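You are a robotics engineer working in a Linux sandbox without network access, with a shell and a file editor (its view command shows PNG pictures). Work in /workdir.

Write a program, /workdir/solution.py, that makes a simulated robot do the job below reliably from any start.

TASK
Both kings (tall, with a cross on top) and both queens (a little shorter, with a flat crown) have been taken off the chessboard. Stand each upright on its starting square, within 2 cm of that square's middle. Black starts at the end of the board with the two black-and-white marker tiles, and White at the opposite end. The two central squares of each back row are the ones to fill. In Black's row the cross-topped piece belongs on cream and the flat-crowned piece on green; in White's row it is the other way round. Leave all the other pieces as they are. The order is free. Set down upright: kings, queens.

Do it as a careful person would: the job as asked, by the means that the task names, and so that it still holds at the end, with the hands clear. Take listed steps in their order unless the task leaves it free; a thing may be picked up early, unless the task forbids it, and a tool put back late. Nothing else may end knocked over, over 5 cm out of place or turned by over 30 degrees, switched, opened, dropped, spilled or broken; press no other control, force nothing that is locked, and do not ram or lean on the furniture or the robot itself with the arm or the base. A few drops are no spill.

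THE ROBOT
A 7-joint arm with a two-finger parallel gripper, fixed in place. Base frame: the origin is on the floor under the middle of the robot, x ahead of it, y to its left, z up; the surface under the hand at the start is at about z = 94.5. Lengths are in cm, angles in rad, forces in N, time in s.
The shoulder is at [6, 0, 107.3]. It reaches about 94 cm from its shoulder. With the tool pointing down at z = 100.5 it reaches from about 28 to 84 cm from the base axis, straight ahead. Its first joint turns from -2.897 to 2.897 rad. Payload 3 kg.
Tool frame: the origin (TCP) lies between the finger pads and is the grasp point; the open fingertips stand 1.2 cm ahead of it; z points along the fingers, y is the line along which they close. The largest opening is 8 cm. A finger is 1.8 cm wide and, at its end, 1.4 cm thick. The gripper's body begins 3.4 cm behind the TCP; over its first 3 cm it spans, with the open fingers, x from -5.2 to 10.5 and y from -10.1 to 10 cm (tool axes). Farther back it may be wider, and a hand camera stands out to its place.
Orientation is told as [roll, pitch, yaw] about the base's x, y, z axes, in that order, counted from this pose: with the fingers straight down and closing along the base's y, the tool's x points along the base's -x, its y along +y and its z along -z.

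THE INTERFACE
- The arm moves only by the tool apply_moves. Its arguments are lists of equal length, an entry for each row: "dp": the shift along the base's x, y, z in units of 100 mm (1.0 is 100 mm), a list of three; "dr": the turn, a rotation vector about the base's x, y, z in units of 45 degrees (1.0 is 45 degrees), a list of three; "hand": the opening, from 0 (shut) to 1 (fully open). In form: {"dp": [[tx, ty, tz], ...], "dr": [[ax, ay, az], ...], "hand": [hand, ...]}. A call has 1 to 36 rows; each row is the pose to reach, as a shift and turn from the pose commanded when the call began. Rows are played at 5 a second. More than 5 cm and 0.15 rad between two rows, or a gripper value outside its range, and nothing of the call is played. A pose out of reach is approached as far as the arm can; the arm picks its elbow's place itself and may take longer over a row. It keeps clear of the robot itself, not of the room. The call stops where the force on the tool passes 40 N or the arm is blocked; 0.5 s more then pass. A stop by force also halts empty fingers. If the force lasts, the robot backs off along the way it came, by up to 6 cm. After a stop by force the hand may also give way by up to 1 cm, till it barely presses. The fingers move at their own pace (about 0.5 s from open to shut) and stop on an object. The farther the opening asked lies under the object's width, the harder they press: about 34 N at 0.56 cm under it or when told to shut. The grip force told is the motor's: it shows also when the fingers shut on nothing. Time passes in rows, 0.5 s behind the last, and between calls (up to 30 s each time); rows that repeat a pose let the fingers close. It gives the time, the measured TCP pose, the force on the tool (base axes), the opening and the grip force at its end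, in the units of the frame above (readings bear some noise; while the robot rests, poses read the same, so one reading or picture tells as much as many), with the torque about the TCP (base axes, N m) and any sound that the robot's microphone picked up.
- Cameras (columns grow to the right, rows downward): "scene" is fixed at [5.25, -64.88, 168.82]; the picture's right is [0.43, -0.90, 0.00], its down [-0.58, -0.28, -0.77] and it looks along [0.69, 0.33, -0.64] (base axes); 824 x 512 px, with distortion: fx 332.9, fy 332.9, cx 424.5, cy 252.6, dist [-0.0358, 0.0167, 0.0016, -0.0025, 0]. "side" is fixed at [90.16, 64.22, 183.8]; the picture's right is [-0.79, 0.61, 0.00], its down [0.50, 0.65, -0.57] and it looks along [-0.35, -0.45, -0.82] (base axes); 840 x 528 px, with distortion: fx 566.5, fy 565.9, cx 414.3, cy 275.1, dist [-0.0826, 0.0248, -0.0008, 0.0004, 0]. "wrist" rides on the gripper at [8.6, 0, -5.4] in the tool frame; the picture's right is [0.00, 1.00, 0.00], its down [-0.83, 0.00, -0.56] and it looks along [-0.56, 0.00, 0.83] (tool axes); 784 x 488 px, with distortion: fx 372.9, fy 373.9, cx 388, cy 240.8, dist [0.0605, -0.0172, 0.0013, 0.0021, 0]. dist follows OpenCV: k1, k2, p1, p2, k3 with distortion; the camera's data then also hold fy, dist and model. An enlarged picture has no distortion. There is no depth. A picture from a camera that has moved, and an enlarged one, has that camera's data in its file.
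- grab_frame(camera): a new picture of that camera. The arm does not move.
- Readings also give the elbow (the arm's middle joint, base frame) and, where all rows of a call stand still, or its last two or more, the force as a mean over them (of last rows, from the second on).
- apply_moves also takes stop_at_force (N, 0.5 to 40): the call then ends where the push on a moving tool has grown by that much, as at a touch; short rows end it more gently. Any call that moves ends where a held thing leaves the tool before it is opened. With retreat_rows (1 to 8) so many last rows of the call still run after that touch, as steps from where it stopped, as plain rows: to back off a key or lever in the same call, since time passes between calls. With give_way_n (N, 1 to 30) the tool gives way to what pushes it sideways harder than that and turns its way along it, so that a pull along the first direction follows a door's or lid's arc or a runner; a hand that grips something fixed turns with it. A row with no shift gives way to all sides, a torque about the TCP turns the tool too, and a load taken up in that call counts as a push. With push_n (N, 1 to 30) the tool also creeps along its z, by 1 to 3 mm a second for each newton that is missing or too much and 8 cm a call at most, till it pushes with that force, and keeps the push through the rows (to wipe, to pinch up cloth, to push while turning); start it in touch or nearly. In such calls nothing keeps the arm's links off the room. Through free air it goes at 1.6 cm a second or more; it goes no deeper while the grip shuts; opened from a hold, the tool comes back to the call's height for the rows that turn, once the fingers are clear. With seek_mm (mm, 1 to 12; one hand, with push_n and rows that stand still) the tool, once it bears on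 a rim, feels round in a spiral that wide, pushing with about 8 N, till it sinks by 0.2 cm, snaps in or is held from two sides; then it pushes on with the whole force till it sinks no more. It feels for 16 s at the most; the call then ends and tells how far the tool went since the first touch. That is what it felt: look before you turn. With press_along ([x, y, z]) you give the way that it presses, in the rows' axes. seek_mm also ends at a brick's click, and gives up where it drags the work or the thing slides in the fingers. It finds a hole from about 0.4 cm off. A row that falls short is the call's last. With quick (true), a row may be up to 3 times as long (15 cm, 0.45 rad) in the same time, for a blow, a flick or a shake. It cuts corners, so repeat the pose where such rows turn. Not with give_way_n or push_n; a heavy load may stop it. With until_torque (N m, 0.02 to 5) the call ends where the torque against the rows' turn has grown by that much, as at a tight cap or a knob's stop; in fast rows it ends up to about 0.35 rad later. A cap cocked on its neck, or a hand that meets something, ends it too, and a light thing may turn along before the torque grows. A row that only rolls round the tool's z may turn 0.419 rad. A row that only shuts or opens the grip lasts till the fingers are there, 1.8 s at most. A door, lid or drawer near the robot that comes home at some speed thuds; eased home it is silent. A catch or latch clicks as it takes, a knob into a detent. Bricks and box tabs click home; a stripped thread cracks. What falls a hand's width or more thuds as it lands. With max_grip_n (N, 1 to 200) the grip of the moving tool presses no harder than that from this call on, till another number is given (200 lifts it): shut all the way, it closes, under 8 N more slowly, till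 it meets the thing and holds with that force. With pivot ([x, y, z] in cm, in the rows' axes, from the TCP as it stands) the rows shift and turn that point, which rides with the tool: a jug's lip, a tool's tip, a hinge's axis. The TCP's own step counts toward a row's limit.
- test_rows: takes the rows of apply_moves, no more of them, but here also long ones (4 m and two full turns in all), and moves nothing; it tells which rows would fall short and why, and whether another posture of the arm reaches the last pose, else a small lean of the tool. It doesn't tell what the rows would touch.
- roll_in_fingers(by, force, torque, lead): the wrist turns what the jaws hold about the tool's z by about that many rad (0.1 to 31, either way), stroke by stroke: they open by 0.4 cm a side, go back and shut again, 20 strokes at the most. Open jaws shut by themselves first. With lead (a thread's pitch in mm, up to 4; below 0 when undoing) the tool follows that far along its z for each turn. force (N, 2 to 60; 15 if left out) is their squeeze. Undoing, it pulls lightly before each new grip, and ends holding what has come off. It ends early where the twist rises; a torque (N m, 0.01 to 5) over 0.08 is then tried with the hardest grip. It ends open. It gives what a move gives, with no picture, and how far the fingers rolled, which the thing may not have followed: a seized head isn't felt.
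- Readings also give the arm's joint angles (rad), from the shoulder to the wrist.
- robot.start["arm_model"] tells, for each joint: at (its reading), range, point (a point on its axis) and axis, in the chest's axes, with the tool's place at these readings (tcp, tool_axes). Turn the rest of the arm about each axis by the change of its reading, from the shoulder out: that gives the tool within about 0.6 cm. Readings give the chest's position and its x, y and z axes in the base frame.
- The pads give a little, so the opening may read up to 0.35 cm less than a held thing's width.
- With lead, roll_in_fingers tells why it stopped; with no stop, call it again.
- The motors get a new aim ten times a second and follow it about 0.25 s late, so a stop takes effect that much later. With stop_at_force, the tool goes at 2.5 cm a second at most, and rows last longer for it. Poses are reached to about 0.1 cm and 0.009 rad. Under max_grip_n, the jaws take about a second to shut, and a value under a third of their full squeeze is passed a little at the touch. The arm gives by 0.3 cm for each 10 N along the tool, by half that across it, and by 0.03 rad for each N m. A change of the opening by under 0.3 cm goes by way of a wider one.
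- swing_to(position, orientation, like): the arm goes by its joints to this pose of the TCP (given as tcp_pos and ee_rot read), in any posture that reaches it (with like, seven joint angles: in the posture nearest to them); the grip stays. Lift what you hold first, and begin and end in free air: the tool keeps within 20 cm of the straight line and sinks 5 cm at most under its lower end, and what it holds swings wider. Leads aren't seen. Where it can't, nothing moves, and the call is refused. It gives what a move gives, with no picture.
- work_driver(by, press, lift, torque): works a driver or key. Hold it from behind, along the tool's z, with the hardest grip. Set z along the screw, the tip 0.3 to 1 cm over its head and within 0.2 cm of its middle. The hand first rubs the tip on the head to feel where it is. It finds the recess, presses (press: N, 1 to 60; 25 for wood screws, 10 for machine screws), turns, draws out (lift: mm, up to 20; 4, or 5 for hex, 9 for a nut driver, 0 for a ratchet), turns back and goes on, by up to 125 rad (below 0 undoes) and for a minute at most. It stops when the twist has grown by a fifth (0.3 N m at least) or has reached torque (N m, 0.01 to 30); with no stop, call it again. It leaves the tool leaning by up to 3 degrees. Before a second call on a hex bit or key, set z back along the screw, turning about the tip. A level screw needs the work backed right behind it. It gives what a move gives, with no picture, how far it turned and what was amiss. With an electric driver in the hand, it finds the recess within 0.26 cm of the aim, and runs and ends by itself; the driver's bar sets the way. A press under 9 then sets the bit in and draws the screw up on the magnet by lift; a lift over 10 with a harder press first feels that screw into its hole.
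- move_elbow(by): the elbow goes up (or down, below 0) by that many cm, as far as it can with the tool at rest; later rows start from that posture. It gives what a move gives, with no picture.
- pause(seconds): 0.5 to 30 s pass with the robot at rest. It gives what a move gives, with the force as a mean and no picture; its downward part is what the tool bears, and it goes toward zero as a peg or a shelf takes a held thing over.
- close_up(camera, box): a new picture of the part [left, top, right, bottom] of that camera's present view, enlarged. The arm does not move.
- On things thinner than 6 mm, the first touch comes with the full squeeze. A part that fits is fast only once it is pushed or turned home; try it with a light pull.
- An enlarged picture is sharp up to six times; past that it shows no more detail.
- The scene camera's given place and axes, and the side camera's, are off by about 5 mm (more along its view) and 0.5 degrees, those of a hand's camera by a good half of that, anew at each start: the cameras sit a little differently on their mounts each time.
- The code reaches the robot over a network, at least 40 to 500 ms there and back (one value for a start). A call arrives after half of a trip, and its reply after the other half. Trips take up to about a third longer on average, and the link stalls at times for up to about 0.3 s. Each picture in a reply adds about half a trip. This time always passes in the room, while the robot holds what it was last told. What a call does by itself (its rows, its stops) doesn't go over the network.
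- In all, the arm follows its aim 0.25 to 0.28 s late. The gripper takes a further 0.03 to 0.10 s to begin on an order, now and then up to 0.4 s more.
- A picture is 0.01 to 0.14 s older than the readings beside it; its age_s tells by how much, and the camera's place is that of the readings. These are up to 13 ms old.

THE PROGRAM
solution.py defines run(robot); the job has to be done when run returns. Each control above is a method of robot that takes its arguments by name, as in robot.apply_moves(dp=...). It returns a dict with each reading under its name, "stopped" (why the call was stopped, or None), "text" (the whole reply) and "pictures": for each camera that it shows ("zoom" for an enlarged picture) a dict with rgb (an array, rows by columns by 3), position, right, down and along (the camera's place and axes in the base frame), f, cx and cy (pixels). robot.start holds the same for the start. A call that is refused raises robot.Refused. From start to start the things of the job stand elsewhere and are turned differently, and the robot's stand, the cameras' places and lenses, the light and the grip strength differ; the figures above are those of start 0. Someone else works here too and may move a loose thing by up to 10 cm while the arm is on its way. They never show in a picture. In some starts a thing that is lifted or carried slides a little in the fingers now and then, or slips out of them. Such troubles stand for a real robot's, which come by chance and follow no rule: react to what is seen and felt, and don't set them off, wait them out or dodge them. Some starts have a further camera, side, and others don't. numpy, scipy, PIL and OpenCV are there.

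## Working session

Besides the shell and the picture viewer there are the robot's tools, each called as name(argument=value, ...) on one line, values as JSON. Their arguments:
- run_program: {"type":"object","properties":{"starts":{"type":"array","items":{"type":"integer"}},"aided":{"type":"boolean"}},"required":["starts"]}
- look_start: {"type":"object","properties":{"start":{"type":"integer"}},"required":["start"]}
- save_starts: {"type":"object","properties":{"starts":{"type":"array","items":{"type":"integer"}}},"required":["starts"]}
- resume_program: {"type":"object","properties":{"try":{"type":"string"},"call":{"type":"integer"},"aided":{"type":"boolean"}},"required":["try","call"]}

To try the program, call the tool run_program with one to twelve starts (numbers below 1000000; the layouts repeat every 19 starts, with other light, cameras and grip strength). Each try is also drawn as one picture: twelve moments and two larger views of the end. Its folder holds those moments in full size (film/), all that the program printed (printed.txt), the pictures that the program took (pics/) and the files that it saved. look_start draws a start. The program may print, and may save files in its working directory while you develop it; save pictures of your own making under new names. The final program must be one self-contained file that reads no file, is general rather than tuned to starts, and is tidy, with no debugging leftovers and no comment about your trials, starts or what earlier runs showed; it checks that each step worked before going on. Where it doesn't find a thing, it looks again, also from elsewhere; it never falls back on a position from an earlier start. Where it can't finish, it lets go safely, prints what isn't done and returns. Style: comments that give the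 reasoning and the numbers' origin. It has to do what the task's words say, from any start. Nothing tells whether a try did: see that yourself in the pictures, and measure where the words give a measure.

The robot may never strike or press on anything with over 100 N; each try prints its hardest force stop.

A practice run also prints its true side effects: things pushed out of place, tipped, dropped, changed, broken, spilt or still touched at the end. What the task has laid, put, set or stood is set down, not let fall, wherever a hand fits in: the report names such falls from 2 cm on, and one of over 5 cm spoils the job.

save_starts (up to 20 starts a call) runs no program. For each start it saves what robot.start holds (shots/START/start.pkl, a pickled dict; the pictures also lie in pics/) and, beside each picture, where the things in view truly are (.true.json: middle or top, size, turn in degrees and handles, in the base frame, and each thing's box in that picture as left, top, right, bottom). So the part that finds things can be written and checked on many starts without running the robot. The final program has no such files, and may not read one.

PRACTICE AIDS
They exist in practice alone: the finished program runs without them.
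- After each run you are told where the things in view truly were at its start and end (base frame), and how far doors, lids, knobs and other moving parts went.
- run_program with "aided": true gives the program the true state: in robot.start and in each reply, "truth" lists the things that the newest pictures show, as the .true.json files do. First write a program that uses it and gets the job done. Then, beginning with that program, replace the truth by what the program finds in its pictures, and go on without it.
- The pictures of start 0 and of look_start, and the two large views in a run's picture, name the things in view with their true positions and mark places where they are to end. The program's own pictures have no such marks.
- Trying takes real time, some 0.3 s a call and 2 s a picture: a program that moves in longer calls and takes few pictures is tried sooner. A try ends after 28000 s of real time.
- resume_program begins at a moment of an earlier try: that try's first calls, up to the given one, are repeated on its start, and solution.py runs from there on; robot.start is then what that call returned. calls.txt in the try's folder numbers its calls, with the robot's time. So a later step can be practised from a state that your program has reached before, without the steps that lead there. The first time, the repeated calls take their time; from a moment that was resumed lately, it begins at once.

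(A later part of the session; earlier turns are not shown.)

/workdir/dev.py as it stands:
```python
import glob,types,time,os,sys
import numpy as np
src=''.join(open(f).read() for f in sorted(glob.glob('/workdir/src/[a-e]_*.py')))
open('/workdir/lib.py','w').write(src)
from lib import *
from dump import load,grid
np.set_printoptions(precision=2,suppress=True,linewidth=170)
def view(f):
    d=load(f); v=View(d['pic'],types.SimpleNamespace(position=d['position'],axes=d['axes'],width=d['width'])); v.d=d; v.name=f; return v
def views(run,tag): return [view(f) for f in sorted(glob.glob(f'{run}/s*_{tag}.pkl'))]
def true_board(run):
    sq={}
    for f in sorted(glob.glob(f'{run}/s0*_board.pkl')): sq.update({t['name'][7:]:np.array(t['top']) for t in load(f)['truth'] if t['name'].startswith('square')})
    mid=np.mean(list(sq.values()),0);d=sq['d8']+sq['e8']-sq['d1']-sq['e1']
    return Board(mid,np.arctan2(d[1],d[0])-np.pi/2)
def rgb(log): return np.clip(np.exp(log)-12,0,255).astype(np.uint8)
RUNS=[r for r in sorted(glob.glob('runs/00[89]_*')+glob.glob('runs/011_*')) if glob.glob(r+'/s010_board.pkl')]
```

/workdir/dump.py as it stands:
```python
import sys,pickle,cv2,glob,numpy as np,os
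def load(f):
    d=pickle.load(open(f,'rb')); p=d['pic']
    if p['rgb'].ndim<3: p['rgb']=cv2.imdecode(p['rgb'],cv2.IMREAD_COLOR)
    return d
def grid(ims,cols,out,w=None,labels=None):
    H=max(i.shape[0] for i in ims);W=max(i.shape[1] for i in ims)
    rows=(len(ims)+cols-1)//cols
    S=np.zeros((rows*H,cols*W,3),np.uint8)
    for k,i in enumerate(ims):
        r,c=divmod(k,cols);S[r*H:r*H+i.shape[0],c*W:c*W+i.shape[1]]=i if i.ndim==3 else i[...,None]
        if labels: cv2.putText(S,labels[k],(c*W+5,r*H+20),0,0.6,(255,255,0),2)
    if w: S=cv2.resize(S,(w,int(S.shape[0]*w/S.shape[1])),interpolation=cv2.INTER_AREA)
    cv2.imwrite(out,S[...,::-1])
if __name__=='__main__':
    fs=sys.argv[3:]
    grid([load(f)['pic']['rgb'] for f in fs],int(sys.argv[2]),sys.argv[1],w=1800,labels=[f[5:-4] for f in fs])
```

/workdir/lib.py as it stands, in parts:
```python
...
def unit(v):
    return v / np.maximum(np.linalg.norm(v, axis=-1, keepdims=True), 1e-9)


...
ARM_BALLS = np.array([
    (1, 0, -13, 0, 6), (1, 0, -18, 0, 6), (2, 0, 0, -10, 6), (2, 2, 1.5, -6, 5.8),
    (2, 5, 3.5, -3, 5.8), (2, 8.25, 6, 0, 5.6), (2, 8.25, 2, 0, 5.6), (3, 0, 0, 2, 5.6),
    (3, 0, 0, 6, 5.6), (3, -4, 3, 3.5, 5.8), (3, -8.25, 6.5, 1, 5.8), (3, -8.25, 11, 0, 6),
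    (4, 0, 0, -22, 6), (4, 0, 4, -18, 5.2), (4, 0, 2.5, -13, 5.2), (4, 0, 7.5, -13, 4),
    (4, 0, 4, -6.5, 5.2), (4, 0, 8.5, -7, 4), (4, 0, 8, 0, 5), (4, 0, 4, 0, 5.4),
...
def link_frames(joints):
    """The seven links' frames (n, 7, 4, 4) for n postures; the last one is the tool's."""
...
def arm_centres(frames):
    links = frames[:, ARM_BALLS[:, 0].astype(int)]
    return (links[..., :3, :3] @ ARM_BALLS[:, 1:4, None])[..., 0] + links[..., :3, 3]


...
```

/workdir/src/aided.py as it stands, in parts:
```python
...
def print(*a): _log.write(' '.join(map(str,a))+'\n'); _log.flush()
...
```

View /workdir/v/a.png

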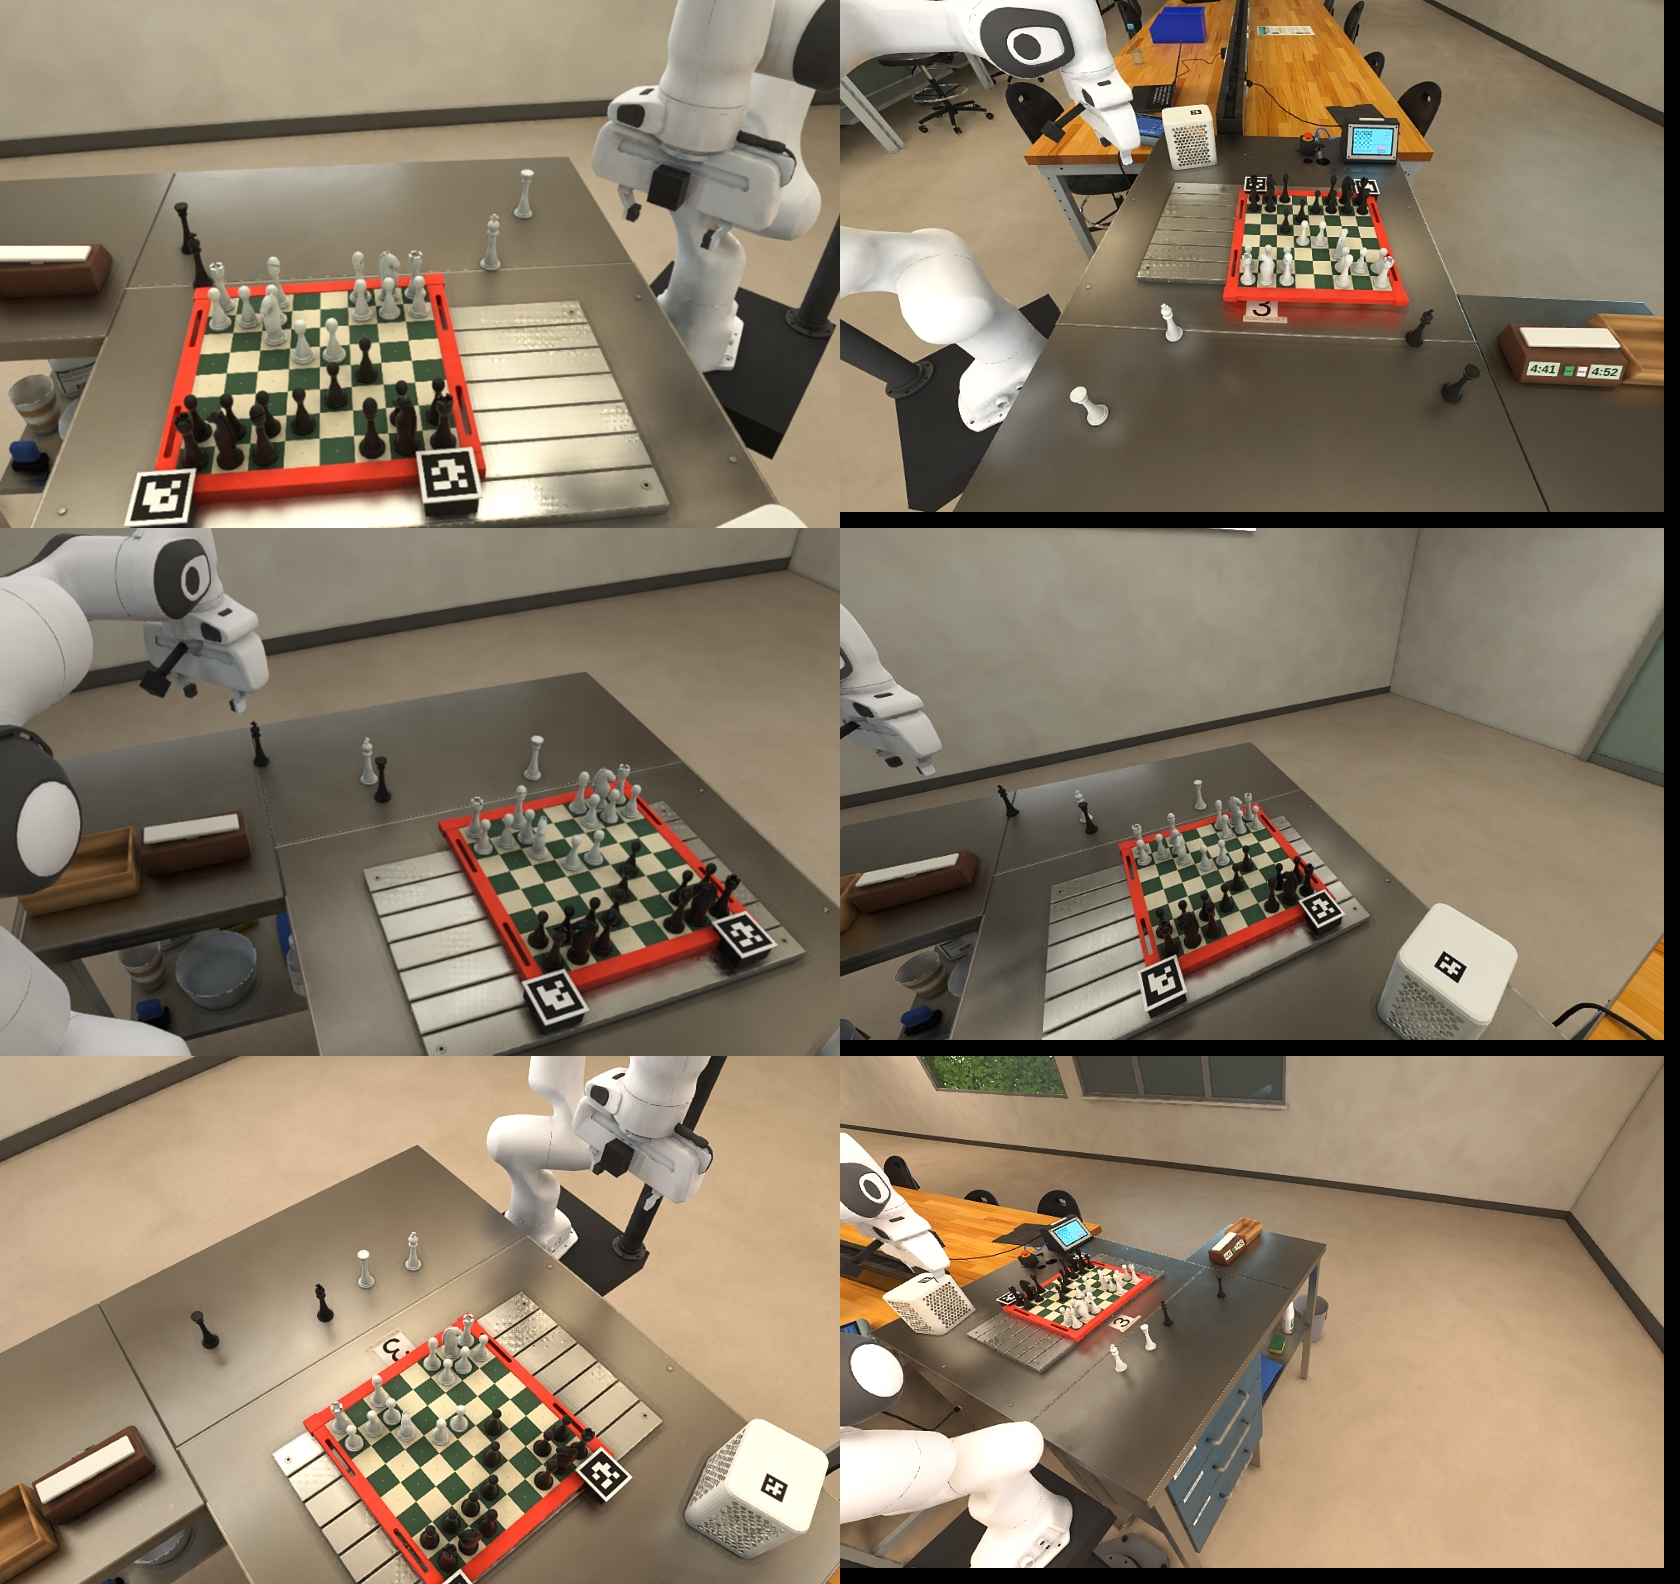

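```bash
cd /workdir && cat > t11.py <<'EOF'
from dev import *
import pickle
def ray(n,c,px):
    p=pickle.load(open(f'shots/{n}/start.pkl','rb'))['pictures'][c]
    K=np.array([[p['f'],0,p['cx']],[0,p['fy'],p['cy']],[0,0,1]]); u=cv2.undistortPoints(np.array([[px]],float),K,np.array(p['dist']))[0,0]
    return np.array(p['position']),unit(u[0]*np.array(p['right'])+u[1]*np.array(p['down'])+np.array(p['along']))
R=[ray(0,'side',(628,190)),ray(4,'side',(812,320)),ray(4,'scene',(70,377))]
A=sum(np.eye(3)-np.outer(d,d) for o,d in R);b=sum((np.eye(3)-np.outer(d,d))@o for o,d in R);P=np.linalg.solve(A,b);print(P,[np.linalg.norm(np.cross(P-o,d)) for o,d in R])
for n,c,px in((0,'side',(697,5)),(4,'side',(836,225)),(4,'scene',(0,338))):
    o,d=ray(n,c,px); t=((P-o)[:2]@d[:2])/(d[:2]@d[:2]); print(o+t*d)
def gap(q):
    c=arm_centres(link_frames(np.array(q)))[0]; g=np.linalg.norm(c[:,:2]-P[:2],axis=1)-ARM_BALLS[:,4]; return round(g.min(),1),g.argmin(),c[g.argmin()]
for q in ([-0.87,-0.86,0,2.66,0,1.17,0],[-0.87,-0.88,0,2.36,0,1.67,0],[-0.87,-0.82,0,2.6,0,1.4,0],[-0.72,-1.,0.,2.72,-0.09,1.27,0.53],[-1.11,-0.9,0,2.68,0,1.19,0],[-1.0,-0.8,0,2.68,0,1.19,0],[-1.2,-0.8,0,2.68,0,1.19,0],[-0.7,-0.8,0,2.68,0,1.19,0]): print(q,gap(q))
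qs=[load(f)['joints'] for f in glob.glob('runs/00[89]*/s*.pkl') if 'setback' not in f]
print(sorted([(round(q[1],2),round(q[0],2),gap(q)[0]) for q in qs])[:8]); print(sorted([(gap(q)[0],round(q[1],2),round(q[0],2)) for q in qs])[:5])
EOF
python3 t11.py | sed 's/np.float64//g'
```

```text
[-18.02  17.02  74.05] [(0.23080226141869972), (0.24823534326085744), (0.09955342449137132)]
[-17.13  15.08 125.75]
[-17.9   14.58  95.27]
[-17.95  17.05  92.2 ]
[-0.87, -0.86, 0, 2.66, 0, 1.17, 0] ((4.4), np.int64(8), array([-10.56,  10.32, 134.17]))
[-0.87, -0.88, 0, 2.36, 0, 1.67, 0] ((3.9), np.int64(8), array([-10.9 ,  10.73, 133.79]))
[-0.87, -0.82, 0, 2.6, 0, 1.4, 0] ((5.5), np.int64(8), array([ -9.85,   9.49, 134.89]))
[-0.72, -1.0, 0.0, 2.72, -0.09, 1.27, 0.53] ((1.6), np.int64(7), array([-11.96,  13.09, 131.32]))
[-1.11, -0.9, 0, 2.68, 0, 1.19, 0] ((4.5), np.int64(8), array([ -8.1 ,  14.91, 133.41]))
[-1.0, -0.8, 0, 2.68, 0, 1.19, 0] ((5.9), np.int64(8), array([ -8.19,  11.  , 135.23]))
[-1.2, -0.8, 0, 2.68, 0, 1.19, 0] ((7.2), np.int64(8), array([ -5.72,  13.6 , 135.23]))
[-0.7, -0.8, 0, 2.68, 0, 1.19, 0] ((6.8), np.int64(7), array([ -8.23,   9.37, 135.23]))
[((-0.99), (-0.18), (2.4)), ((-0.99), (0.51), (16.9)), ((-0.97), (-0.47), (2.2)), ((-0.95), (-1.26), (6.1)), ((-0.91), (-0.22), (3.5)), ((-0.88), (0.05), (7.2)), ((-0.85), (-0.14), (5.3)), ((-0.85), (0.53), (16.2))]
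[((2.2), (-0.97), (-0.47)), ((2.4), (-0.99), (-0.18)), ((3.5), (-0.91), (-0.22)), ((5.1), (-0.83), (-0.31)), ((5.3), (-0.85), (-0.14))]
```

```bash
cd /workdir; ls; wc -l src/*.py; cat src/a_head.py src/b_geom.py
```

```text
base.py
dev.py
dump.py
exp1.py
kin.py
lib.py
overlay.py
pics
prof.py
runs
sheet.py
shots
slides.py
solution.py
src
start0
summ.py
t1.py
t10.py
t11.py
t2.py
t3.py
t4.py
t5.py
t6.py
t7.py
t8.py
t9.py
t_sag.py
v
   49 src/a_head.py
   90 src/aided.py
  223 src/b_geom.py
   55 src/c_v_view.py
  143 src/c_w_board.py
  173 src/c_x_piece.py
  156 src/d_plan.py
  117 src/e_arm.py
 1006 total
"""Stand both kings and both queens on their starting squares.

The hand camera finds the board and the loose pieces, a model of the whole arm picks grips and
an order that touch nothing else, and every piece is looked at before it is taken, while it is
held and after it is let go.  Lengths are in cm, in the base frame; angles are in rad unless a
name or a comment says degrees.
"""
import itertools
from dataclasses import dataclass, field, replace

import cv2
import numpy as np
from scipy.optimize import least_squares
from scipy.spatial.transform import Rotation

UP = np.array([0.0, 0.0, 1.0])

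# ---------------------------------------------------------------------------------------------
# The chess set (sizes measured in close pictures)
# ---------------------------------------------------------------------------------------------
TABLE_Z = 94.5          # from the robot's description; the board's measured height refines it
BOARD_RISE = 3.6        # playing surface above the table
SQUARE = 3.94           # pitch of the squares
FRAME = 18.2            # from the board's middle to the outside of its red frame

# Turned outlines as (height, radius).  The king's cross counts as its upright bar only.
PROFILE = {
    "king": np.array([(0, 1.5), (0.2, 1.6), (0.4, 1.56), (0.45, 1.42), (0.7, 1.4), (0.76, 1.17),
                      (2, 0.87), (3.5, 0.59), (5, 0.49), (6, 0.54), (6.25, 0.77), (6.38, 0.86),
                      (6.55, 0.77), (6.75, 0.6), (7.3, 0.78), (7.72, 0.9), (8.1, 0.73),
                      (8.4, 0.22), (9.6, 0.2)]),
    "queen": np.array([(0, 1.5), (0.2, 1.6), (0.4, 1.56), (0.45, 1.42), (0.7, 1.4), (0.76, 1.17),
                       (2, 0.84), (3.5, 0.54), (5, 0.44), (6.3, 0.48), (6.7, 0.67), (6.82, 0.73),
                       (6.95, 0.7), (7.1, 0.66), (7.52, 0.84), (8.3, 1.11), (8.45, 1.06),
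                       (8.6, 0.8)]),
}
# Balls (height, radius) that wrap a piece, for keeping clear of it.  "other" wraps any of the
# smaller pieces: the bishop is the tallest (7.9), the knight's head the widest.
WRAP = {
    "king": [(0.6, 1.65), (2.2, 1.1), (3.6, 0.9), (5, 0.9), (6.4, 1.0), (7.7, 1.0), (9.05, 0.75)],
    "queen": [(0.6, 1.65), (2.2, 1.1), (3.6, 0.9), (5, 0.9), (6.4, 0.9), (7.9, 1.25)],
    "other": [(0.6, 1.55), (2.6, 1.4), (4.6, 1.4), (6.5, 1.45)],
}
# Where the pads go on a standing piece: on the king's collar and head, on the queen's crown.
# Both leave the hand's body (3.4 behind the pads) above the tallest piece.
GRIP_HEIGHTS = {"king": (6.7, 7.2, 7.9), "queen": (7.2, 7.95)}
LYING_DIP = 0.08        # a lying piece rests on foot and head, so its axis slopes down
OPENING = 4.0           # 0.9 of room on each side of the widest head
HELD_WIDTH = (0.6, 3.3)  # the fingers stand this far apart on a stem and on a foot, at the most


def unit(v):
    return v / np.maximum(np.linalg.norm(v, axis=-1, keepdims=True), 1e-9)


def heading(angle):
    """Level unit vector(s) at this angle from the base's x."""
    angle = np.asarray(angle, float)
    return np.stack([np.cos(angle), np.sin(angle), np.zeros_like(angle)], -1)


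def turn(rotvec):
    return Rotation.from_rotvec(rotvec).as_matrix()


def box_distance(points, middle, half):
    """Distance of points from an axis-parallel box, negative inside."""
    out = np.abs(points - middle) - half
    return np.linalg.norm(np.maximum(out, 0), axis=-1) + np.minimum(out.max(-1), 0)


@dataclass(eq=False)
class Piece:
    colour: str
    kind: str
    foot: np.ndarray = None                                  # middle of its underside
    axis: np.ndarray = field(default_factory=UP.copy)        # from the foot to the top
    score: float = 0.0                                       # how well pictures bear it out

    @property
    def name(self):
        return f"{self.colour} {self.kind}"

    @property
    def standing(self):
        return self.axis[2] > 0.9

    def point(self, height):
        return self.foot + height * self.axis

    def balls(self):
        return np.array([(*self.point(h), r) for h, r in WRAP[self.kind]])


@dataclass(eq=False)
class Board:
    """Its y axis runs from White's end to Black's, its x axis along the rows."""
    middle: np.ndarray
    yaw: float
    green: int = 0          # (file + row) % 2 of the green squares, both counted from 0
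    empty: frozenset = frozenset()      # squares that were seen to be bare

    @property
    def axes(self):
        return turn(self.yaw * UP)

    @property
    def table_z(self):
        return self.middle[2] - BOARD_RISE

    def to_base(self, x, y):
        x, y = np.broadcast_arrays(x, y)
        return self.middle + np.stack([x, y, np.zeros(x.shape)], -1) @ self.axes.T

    def to_board(self, points):
        return (points - self.middle) @ self.axes

    def square(self, file, row):
        return self.to_base((file - 3.5) * SQUARE, (row - 3.5) * SQUARE)

    def home(self, piece):
        """White's king and Black's queen belong on green, the other two on cream."""
        row = 0 if piece.colour == "white" else 7
        on_green = (piece.colour == "white") == (piece.kind == "king")
        file = next(f for f in (3, 4) if ((f + row) % 2 == self.green) == on_green)
        return self.square(file, row)

    def distance(self, points):
        """Distance from the board's slab, taken to reach down to the table."""
        return box_distance(self.to_board(points), -2 * UP, np.array([FRAME, FRAME, 2.2]))

    def balls(self):
        """The other pieces: every square counts as taken unless it was seen bare."""
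        free = self.empty | {(3, 0), (4, 0), (3, 7), (4, 7)}
        return np.vstack([Piece("", "other", self.square(*at)).balls()
                          for at in itertools.product(range(8), repeat=2) if at not in free])


# ---------------------------------------------------------------------------------------------
# The arm's shape and reach
# ---------------------------------------------------------------------------------------------
SHOULDER = np.array([6.0, 0.0, 107.3])
TOOL_DOWN = np.diag([-1.0, 1.0, -1.0])      # the tool's axes when its orientation reads zero
# Per joint: offset, length, twist (modified Denavit-Hartenberg), then the sign and the zero of
# its reading.  They reproduce the points and axes in robot.start["arm_model"].
LINKS = [(0, 0, 0, 1, 0), (0, 0, -np.pi / 2, 1, 0), (0, 31.6, np.pi / 2, 1, 0),
         (8.25, 0, np.pi / 2, -1, 0), (-8.25, 38.4, -np.pi / 2, 1, 0),
         (0, 0, np.pi / 2, -1, np.pi), (8.8, 20.7, np.pi / 2, 1, np.pi)]
# The joints' ranges, less about 0.15 because the arm's own posture strays from the planned one.
# The elbow's lower end is where the arm is straight.
JOINT_MIN = np.array([-2.7, -0.82, -2.7, 0.47, -2.7, -0.42, -3.5])
JOINT_MAX = np.array([2.7, 1.6, 2.7, 2.88, 2.7, 2.97, 1.9])
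# Balls (link, x, y, z, radius) around the links from the upper arm to the wrist, and boxes
# (middle, half size; tool axes) around the hand, fitted to the robot's outline in pictures.
ARM_BALLS = np.array([
    (1, 0, -13, 0, 6), (1, 0, -18, 0, 6), (2, 0, 0, -10, 6), (2, 2, 1.5, -6, 5.8),
    (2, 5, 3.5, -3, 5.8), (2, 8.25, 6, 0, 5.6), (2, 8.25, 2, 0, 5.6), (3, 0, 0, 2, 5.6),
    (3, 0, 0, 6, 5.6), (3, -4, 3, 3.5, 5.8), (3, -8.25, 6.5, 1, 5.8), (3, -8.25, 11, 0, 6),
    (4, 0, 0, -22, 6), (4, 0, 4, -18, 5.2), (4, 0, 2.5, -13, 5.2), (4, 0, 7.5, -13, 4),
    (4, 0, 4, -6.5, 5.2), (4, 0, 8.5, -7, 4), (4, 0, 8, 0, 5), (4, 0, 4, 0, 5.4),
    (5, 0, 0, 1, 5.2), (5, 4.4, 0, 0, 5.2), (5, 8.8, 3.5, 0, 5), (5, 8.8, -1.5, 0, 5),
    (6, 0, 0, -13.2, 4.8), (6, 0, -6.4, -12.2, 3.4)])
HAND_BOXES = np.array([
    [(0, 0, -5), (2.2, 10.2, 1.6)], [(0, 0, -8.7), (3.2, 10.4, 2.3)],       # body
    [(-3.6, 0, -5.9), (1.6, 1.6, 2.5)],                                     # block on its back
    [(8.8, 0, -5.9), (2.0, 1.6, 2.1)], [(5.5, 0, -8), (2.5, 0.7, 3)]])      # camera and bracket
CORNERS = np.array(list(itertools.product((-1, 1), repeat=3)))


def hand_boxes(opening):
    """The hand's boxes with those of both pads and both fingers."""
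    y = opening / 2
    fingers = [box for s in (-1, 1) for box in ([(0, s * (y + 0.7), 0.2), (0.9, 0.7, 1.0)],
                                                [(0, s * (y + 1.6), -2.1), (1.05, 1.0, 1.3)])]
    return np.concatenate([HAND_BOXES, fingers])


def link_frames(joints):
    """The seven links' frames (n, 7, 4, 4) for n postures; the last one is the tool's."""
    joints = np.atleast_2d(joints)
    frame = np.tile(np.eye(4), (len(joints), 1, 1))
    frame[:, :3, 3] = SHOULDER
    frames = []
    for (offset, length, twist, sign, zero), reading in zip(LINKS, joints.T):
        c, s = np.cos(sign * reading + zero), np.sin(sign * reading + zero)
        ct, st = np.cos(twist), np.sin(twist)
        step = np.zeros_like(frame)
        step[:, 0, 0], step[:, 0, 1] = c, -s
        step[:, 1, 0], step[:, 1, 1] = s * ct, c * ct
        step[:, 2, 0], step[:, 2, 1] = s * st, c * st
        step[:, 1:3, 2] = -st, ct
        step[:, :, 3] = offset, -length * st, length * ct, 1
        frame = frame @ step
        frames.append(frame)
    return np.stack(frames, 1)


def bearing(points):
    """Direction of points as seen from the shoulder."""
    return np.arctan2(points[..., 1] - SHOULDER[1], points[..., 0] - SHOULDER[0])


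def reach(points):
    return np.linalg.norm((points - SHOULDER)[..., :2], axis=-1)


def tool_axes(facing, lean):
    """The tool with its camera on the side `facing` and its fingertips swung up towards that
    side by `lean`.  The fingers always close along a level line, so they don't twist a piece."""
    facing, lean = np.broadcast_arrays(np.asarray(facing, float), np.asarray(lean, float))
    c, s = np.cos(lean)[..., None], np.sin(lean)[..., None]
    x, z = c * heading(facing) + s * UP, s * heading(facing) - c * UP
    return np.stack([x, np.cross(z, x), z], -1)


def solve_arm(positions, axes):
    """Postures for n tool poses with the elbow straight up (joint 3 at zero), and for each
    whether it exists.  Damped least squares, begun from a half-stretched arm."""
    positions, axes = np.reshape(positions, (-1, 3)), np.reshape(axes, (-1, 3, 3))
    joints = np.tile([0.0, 0.3, 0, 1.5, 0, 1.2, 0], (len(positions), 1))
    joints[:, 0] = bearing(positions)
    roll = joints[:, 0] - np.arctan2(axes[:, 1, 1], axes[:, 0, 1]) + np.pi / 2
    low = (JOINT_MIN[6] + JOINT_MAX[6]) / 2 - np.pi
    joints[:, 6] = (roll - low) % (2 * np.pi) + low
    signs = np.array([link[3] for link in LINKS]) * [1, 1, 0, 1, 1, 1, 1]
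    for _ in range(40):
        frames = link_frames(joints)
        tcp, spin = frames[:, 6, :3, 3], frames[:, :, :3, 2] * signs[:, None]
        twist = Rotation.from_matrix(axes @ frames[:, 6, :3, :3].transpose(0, 2, 1)).as_rotvec()
        # 30 cm of shift weigh as much as one radian.
        error = np.hstack([(positions - tcp) / 30, twist])
        slope = np.concatenate([np.cross(spin, tcp[:, None] - frames[:, :, :3, 3]) / 30, spin], 2)
        normal = slope.transpose(0, 2, 1) @ slope + 2e-4 * np.eye(6)
        step = (slope @ np.linalg.solve(normal, error[..., None]))[..., 0]
        step *= np.minimum(1, 0.3 / (np.abs(step).max(1, keepdims=True) + 1e-9))
        joints = np.clip(joints + step, JOINT_MIN, JOINT_MAX)
    return joints, np.linalg.norm(error, axis=1) < 0.003


def room_from_balls(joints, opening, balls):
    """Per posture, the least gap between the robot and any of the balls (x, y, z, radius)."""
    frames = link_frames(joints)
    if not len(balls):
        return np.full(len(frames), np.inf)
    local = (balls[:, :3] - frames[:, 6, None, :3, 3]) @ frames[:, 6, :3, :3]
    hand = np.min([box_distance(local, *box) for box in hand_boxes(opening)], 0)
    centres = arm_centres(frames)
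    squares = ((centres ** 2).sum(-1)[..., None] + (balls[:, :3] ** 2).sum(-1)
               - 2 * centres @ balls[:, :3].T)
    arm = (np.sqrt(np.maximum(squares, 0)) - ARM_BALLS[:, 4, None]).min(1)
    return (np.minimum(hand, arm - ARM_DOUBT) - balls[:, 3]).min(1)


def room_from_ground(joints, opening, board):
    """Per posture, the least gap between the robot and the table or the board's slab."""
    frames = link_frames(joints)
    boxes = hand_boxes(opening)
    # Points along each box's long (y) edges, since an edge may meet the board between corners.
    edges = np.vstack([CORNERS * [1, t, 1] for t in (1, 0.6, 0.2)])
    local = (boxes[:, None, 0] + boxes[:, None, 1] * edges).reshape(-1, 3)
    hand = local @ frames[:, 6, :3, :3].transpose(0, 2, 1) + frames[:, 6, None, :3, 3]
    points = np.concatenate([hand, arm_centres(frames)], 1)
    radii = np.r_[np.zeros(len(local)), ARM_BALLS[:, 4] + ARM_DOUBT]
    return (np.minimum(points[..., 2] - board.table_z, board.distance(points)) - radii).min(1)


def arm_centres(frames):
    links = frames[:, ARM_BALLS[:, 0].astype(int)]
    return (links[..., :3, :3] @ ARM_BALLS[:, 1:4, None])[..., 0] + links[..., :3, 3]


ARM_DOUBT = 0.5         # the links' places are less sure than the hand's
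```

```bash
cd /workdir; cat src/c_v_view.py src/c_w_board.py
```

```text
# ---------------------------------------------------------------------------------------------
# Pictures
# ---------------------------------------------------------------------------------------------
def edge_field(log):
    """Per pixel, the direction across the edge there as a vector of twice its angle, so that it
    doesn't matter which side is lighter: in the steel table's glare a white piece is the darker.
    Its length goes from 0 in grain (slopes of 0.01) to 1 on a clear edge (0.1)."""
    down, right = np.gradient(cv2.GaussianBlur(log, (0, 0), 1.0), axis=(0, 1))
    doubled = np.dstack([(right ** 2 - down ** 2).mean(-1), (2 * right * down).mean(-1)])
    return doubled / ((right ** 2 + down ** 2).mean(-1, keepdims=True) + 0.03 ** 2)


class View:
    """A picture of the hand camera, freed of its distortion, and the camera's place."""

    def __init__(self, picture, arm):
        self.focus = np.array([picture["f"], picture.get("fy", picture["f"])])
        self.centre = np.array([picture["cx"], picture["cy"]])
        lens = np.diag([*self.focus, 1.0])
        lens[:2, 2] = self.centre
        bend = np.array(picture.get("dist", np.zeros(5)), float)
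        rgb = np.ascontiguousarray(picture["rgb"], np.uint8)
        self.told = (np.array(picture["position"], float),
                     np.array([picture[k] for k in ("right", "down", "along")], float).T)
        self.position, self.axes = self.told
        # Logarithms make contrasts the same in any light; the 12 keeps grain in the dark small.
        self.log = np.log(cv2.undistort(rgb, lens, bend).astype(np.float32) + 12)
        self.edges = edge_field(self.log)
        self.free = cv2.undistort(np.full(rgb.shape[:2], 255, np.uint8), lens, bend) // 255
        # The fingers hide what lies behind them; 0.3 wider covers the camera's error.
        for middle, half in hand_boxes(arm.width)[len(HAND_BOXES):]:
            corners = arm.position + (middle + (half + 0.3) * CORNERS) @ arm.axes.T
            cv2.fillConvexPoly(self.free, cv2.convexHull(self.project(corners).astype(np.int32)), 0)
        self.free = cv2.erode(self.free, np.ones((5, 5)), borderValue=0)

    def remount(self, error):
        """Applies the camera's error on its mount: a shift and a turn in its own axes."""
        position, axes = self.told
        self.position, self.axes = position + axes @ error[:3], axes @ turn(error[3:])

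    def project(self, points):
        """Pixels of points; those behind the camera land far outside the picture."""
        local = (points - self.position) @ self.axes
        pixels = local[..., :2] / np.maximum(local[..., 2:], 0.5) * self.focus + self.centre
        return np.where(local[..., 2:] > 0.5, pixels, -1e4)

    def sample(self, image, points):
        """The image's values where the points show, and whether they do."""
        pixels = self.project(points).astype(np.float32)
        rows = pixels.reshape(len(pixels), -1, 2)
        values = cv2.remap(image, rows, None, cv2.INTER_LINEAR)
        seen = cv2.remap(self.free, rows, None, cv2.INTER_NEAREST) > 0
        return values.reshape(pixels.shape[:-1] + image.shape[2:]), seen.reshape(pixels.shape[:-1])


# ---------------------------------------------------------------------------------------------
# Finding the board
# ---------------------------------------------------------------------------------------------
FIELD = 4 * SQUARE                      # from the board's middle to the edge of its squares
TILE_ROW, TILE_RISE = 19.1, 1.3         # the marker tiles: from the middle, and above the squares
FARTHEST = 100                          # from the shoulder: nothing farther can be taken
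SEARCH = [(-20.0, 115.0), (-105.0, 105.0)]      # the spans of x and y that are searched


def plane(x, y, z):
    """A grid of points: x grows along its columns and y along its rows."""
    return np.stack(np.broadcast_arrays(x[None, :], y[:, None], z), -1)


def mean_over_views(samples):
    """The mean of (values, seen) pairs over the views that see each point, else zero."""
    total = sum(values * seen for values, seen in samples)
    return (total / np.maximum(sum(seen * 1.0 for _, seen in samples), 1)).astype(np.float32)


def find_board(views):
    """The board to about 1 cm and up to quarter turns: where a top view, pieced together from
    all pictures, best matches green and cream checks in a red frame."""
    step = 0.5
    x, y = (np.arange(*span, step) for span in SEARCH)
    points = plane(x, y, TABLE_Z + BOARD_RISE)
    reds, checks = [], []
    for view in views:
        log, seen = view.sample(view.log, points)
        reds.append((np.clip(log[..., 0] - log[..., 1:].max(-1) - 0.3, 0, 0.5) * 2, seen))
        light = log[..., 0]     # green is darkest in the red channel
        checks.append((np.clip(light - cv2.GaussianBlur(light, (0, 0), 5), -0.5, 0.5) * 2, seen))
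    red, check = mean_over_views(reds), mean_over_views(checks)
    offsets = np.arange(-54, 55) * step
    best = (0.6, None)          # the board scores 1.1 or more, anything else under 0.4
    for yaw in np.radians(np.arange(0, 90, 2)):
        local = plane(offsets, offsets, 0.0) @ turn(yaw * UP)
        out = np.abs(local).max(-1)
        frame, field_ = (out > FIELD) & (out < FRAME), out < FIELD
        squares = np.sign(np.sin(np.pi * local[..., :2] / SQUARE).prod(-1)) * field_
        score = (cv2.filter2D(red, -1, frame / frame.sum() - field_ / field_.sum())
                 + np.abs(cv2.filter2D(check, -1, squares / field_.sum())))
        row, column = np.unravel_index(score.argmax(), score.shape)
        if score[row, column] > best[0]:
            best = score[row, column], Board(points[row, column], yaw)
    print("board score", best[0])
    return best[1]


def find_corners(view, board):
    """Inner corners of the checks that no piece hides: their places on the board, and pixels."""
    step, arm, play = 0.1, 8, 14        # cm a cell; cells to a pattern's edge; cells of search
    offsets = np.arange(-arm - play, arm + play + 1) * step
    ramp = np.clip(np.arange(-arm, arm + 1) / 1.5, -1, 1)
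    pattern = np.outer(ramp, ramp).astype(np.float32)
    places, pixels = [], []
    for x, y in itertools.product(np.arange(-3, 4) * SQUARE, repeat=2):
        patch, seen = view.sample(view.log[..., 0], board.to_base(x + offsets, y + offsets[:, None]))
        match = np.abs(cv2.matchTemplate(np.exp(patch), pattern, cv2.TM_CCOEFF_NORMED))
        match *= cv2.erode(seen.astype(np.uint8), np.ones(pattern.shape))[arm:-arm, arm:-arm]
        row, column = np.unravel_index(match.argmax(), match.shape)
        if match[row, column] > 0.9 and 0 < min(row, column) and max(row, column) < 2 * play:
            # The top of a parabola through the best match and its two neighbours.
            tops = [(c - a) / (2 * (2 * b - a - c) + 1e-6) for a, b, c in
                    (match[row, column - 1:column + 2], match[row - 1:row + 2, column])]
            shift = (np.array([column, row]) + tops - play) * step
            places.append((x, y))
            pixels.append(view.project(board.to_base(x + shift[0], y + shift[1])))
    return np.reshape(places, (-1, 2)), np.reshape(pixels, (-1, 2))


def survey_board(views, board):
    """Fits the board's place and the camera's error on its mount to the corners in all views.
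    Returns both, or None if the pictures don't bear the board out."""
    start, values = board, np.zeros(10)
    # The mount is off by about 0.3 cm and 0.3 degrees; the board's place is left free.
    doubt = np.array([50, 50, 50, 50, 0.3, 0.3, 0.3, 0.005, 0.005, 0.005])

    def apply(values):
        for view in views:
            view.remount(values[4:])
        return replace(start, middle=start.middle + values[:3], yaw=start.yaw + values[3])

    def misses(values):
        board = apply(values)
        return np.concatenate([(view.project(board.to_base(*places.T)) - pixels).ravel()
                               for view, (places, pixels) in zip(views, corners)])

    for _ in range(2):      # the second search starts from the first fit, so it finds more
        corners = [find_corners(view, board) for view in views]
        if sum(len(places) >= 10 for places, _ in corners) < 2:
            return None
        values = least_squares(lambda v: np.r_[misses(v) / 0.4, v / doubt], values,
                               loss="soft_l1", x_scale=[1, 1, 1, 0.03] + [1] * 3 + [0.03] * 3).x
        board = apply(values)
    print("corners", [len(p) for p, _ in corners], np.median(np.abs(misses(values))), np.abs(misses(values)).max())
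    return (board, values[4:]) if np.median(np.abs(misses(values))) < 1.0 else None


def tile_score(view, board):
    """How clearly a marker tile, a black square ring in a white one, shows along Black's end:
    the contrast of the two rings on the tile's second weakest side, for a piece may hide one."""
    step = 0.1
    points = board.to_base(np.arange(-24, 24, step), TILE_ROW + np.arange(-5, 5, step)[:, None])
    white, seen = view.sample(view.log.min(-1), points + TILE_RISE * UP)
    side = np.zeros((63, 63), np.float32)       # the tile is 6.2 wide, each of its rings 0.6
    side[1:5, 12:51], side[7:11, 12:51] = 1 / 156, -1 / 156
    sides = [cv2.matchTemplate(white, np.rot90(side, k).copy(), cv2.TM_CCORR) for k in range(4)]
    whole = cv2.erode(seen.astype(np.uint8), np.ones((41, 41)))[31:-31, 31:-31]
    return float((np.sort(sides, 0)[1] * whole).max())


def read_board(views, board):
    """Turns the board's axes so that Black's end is the one with the tiles, and notes which
    squares are green and which are bare.  None if no end clearly has the tiles."""
    turned = [replace(board, yaw=board.yaw + k * np.pi / 2) for k in range(4)]
    scores = [max(tile_score(view, option) for view in views) for option in turned]
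    print("tiles", np.round(scores, 2))
    if max(scores) < max(0.6, 1.5 * sorted(scores)[-2]):
        return None
    board = turned[int(np.argmax(scores))]
    squares = np.array(list(itertools.product(range(8), repeat=2)))
    parity = squares.sum(1) % 2
    # Points that even a pawn's foot would cover.
    ring = np.vstack([r * heading(np.arange(12) * np.pi / 6) for r in (0.5, 0.85, 1.2)])
    points = board.square(*squares.T)[:, None] + ring
    bare, lighter = np.zeros(64, bool), 0.0
    for view in views:
        log, seen = view.sample(view.log, points)
        seen, colour = seen.all(1), np.median(log, 1)
        even = seen & (np.ptp(log.mean(-1), axis=1) < 0.15)
        if min((even & (parity == p)).sum() for p in (0, 1)) < 4:
            continue
        # Most even squares are bare, so their median is the square's own colour in this light.
        own = np.array([np.median(colour[even & (parity == p)], 0) for p in (0, 1)])
        lighter += own[1].mean() - own[0].mean()
        off = colour - own[parity]
        bare |= even & (np.abs(off.mean(1)) < 0.3) & (np.ptp(off, axis=1) < 0.08)
    if not lighter:
        return None
    return replace(board, green=int(lighter < 0), empty=frozenset(map(tuple, squares[bare].tolist())))
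```

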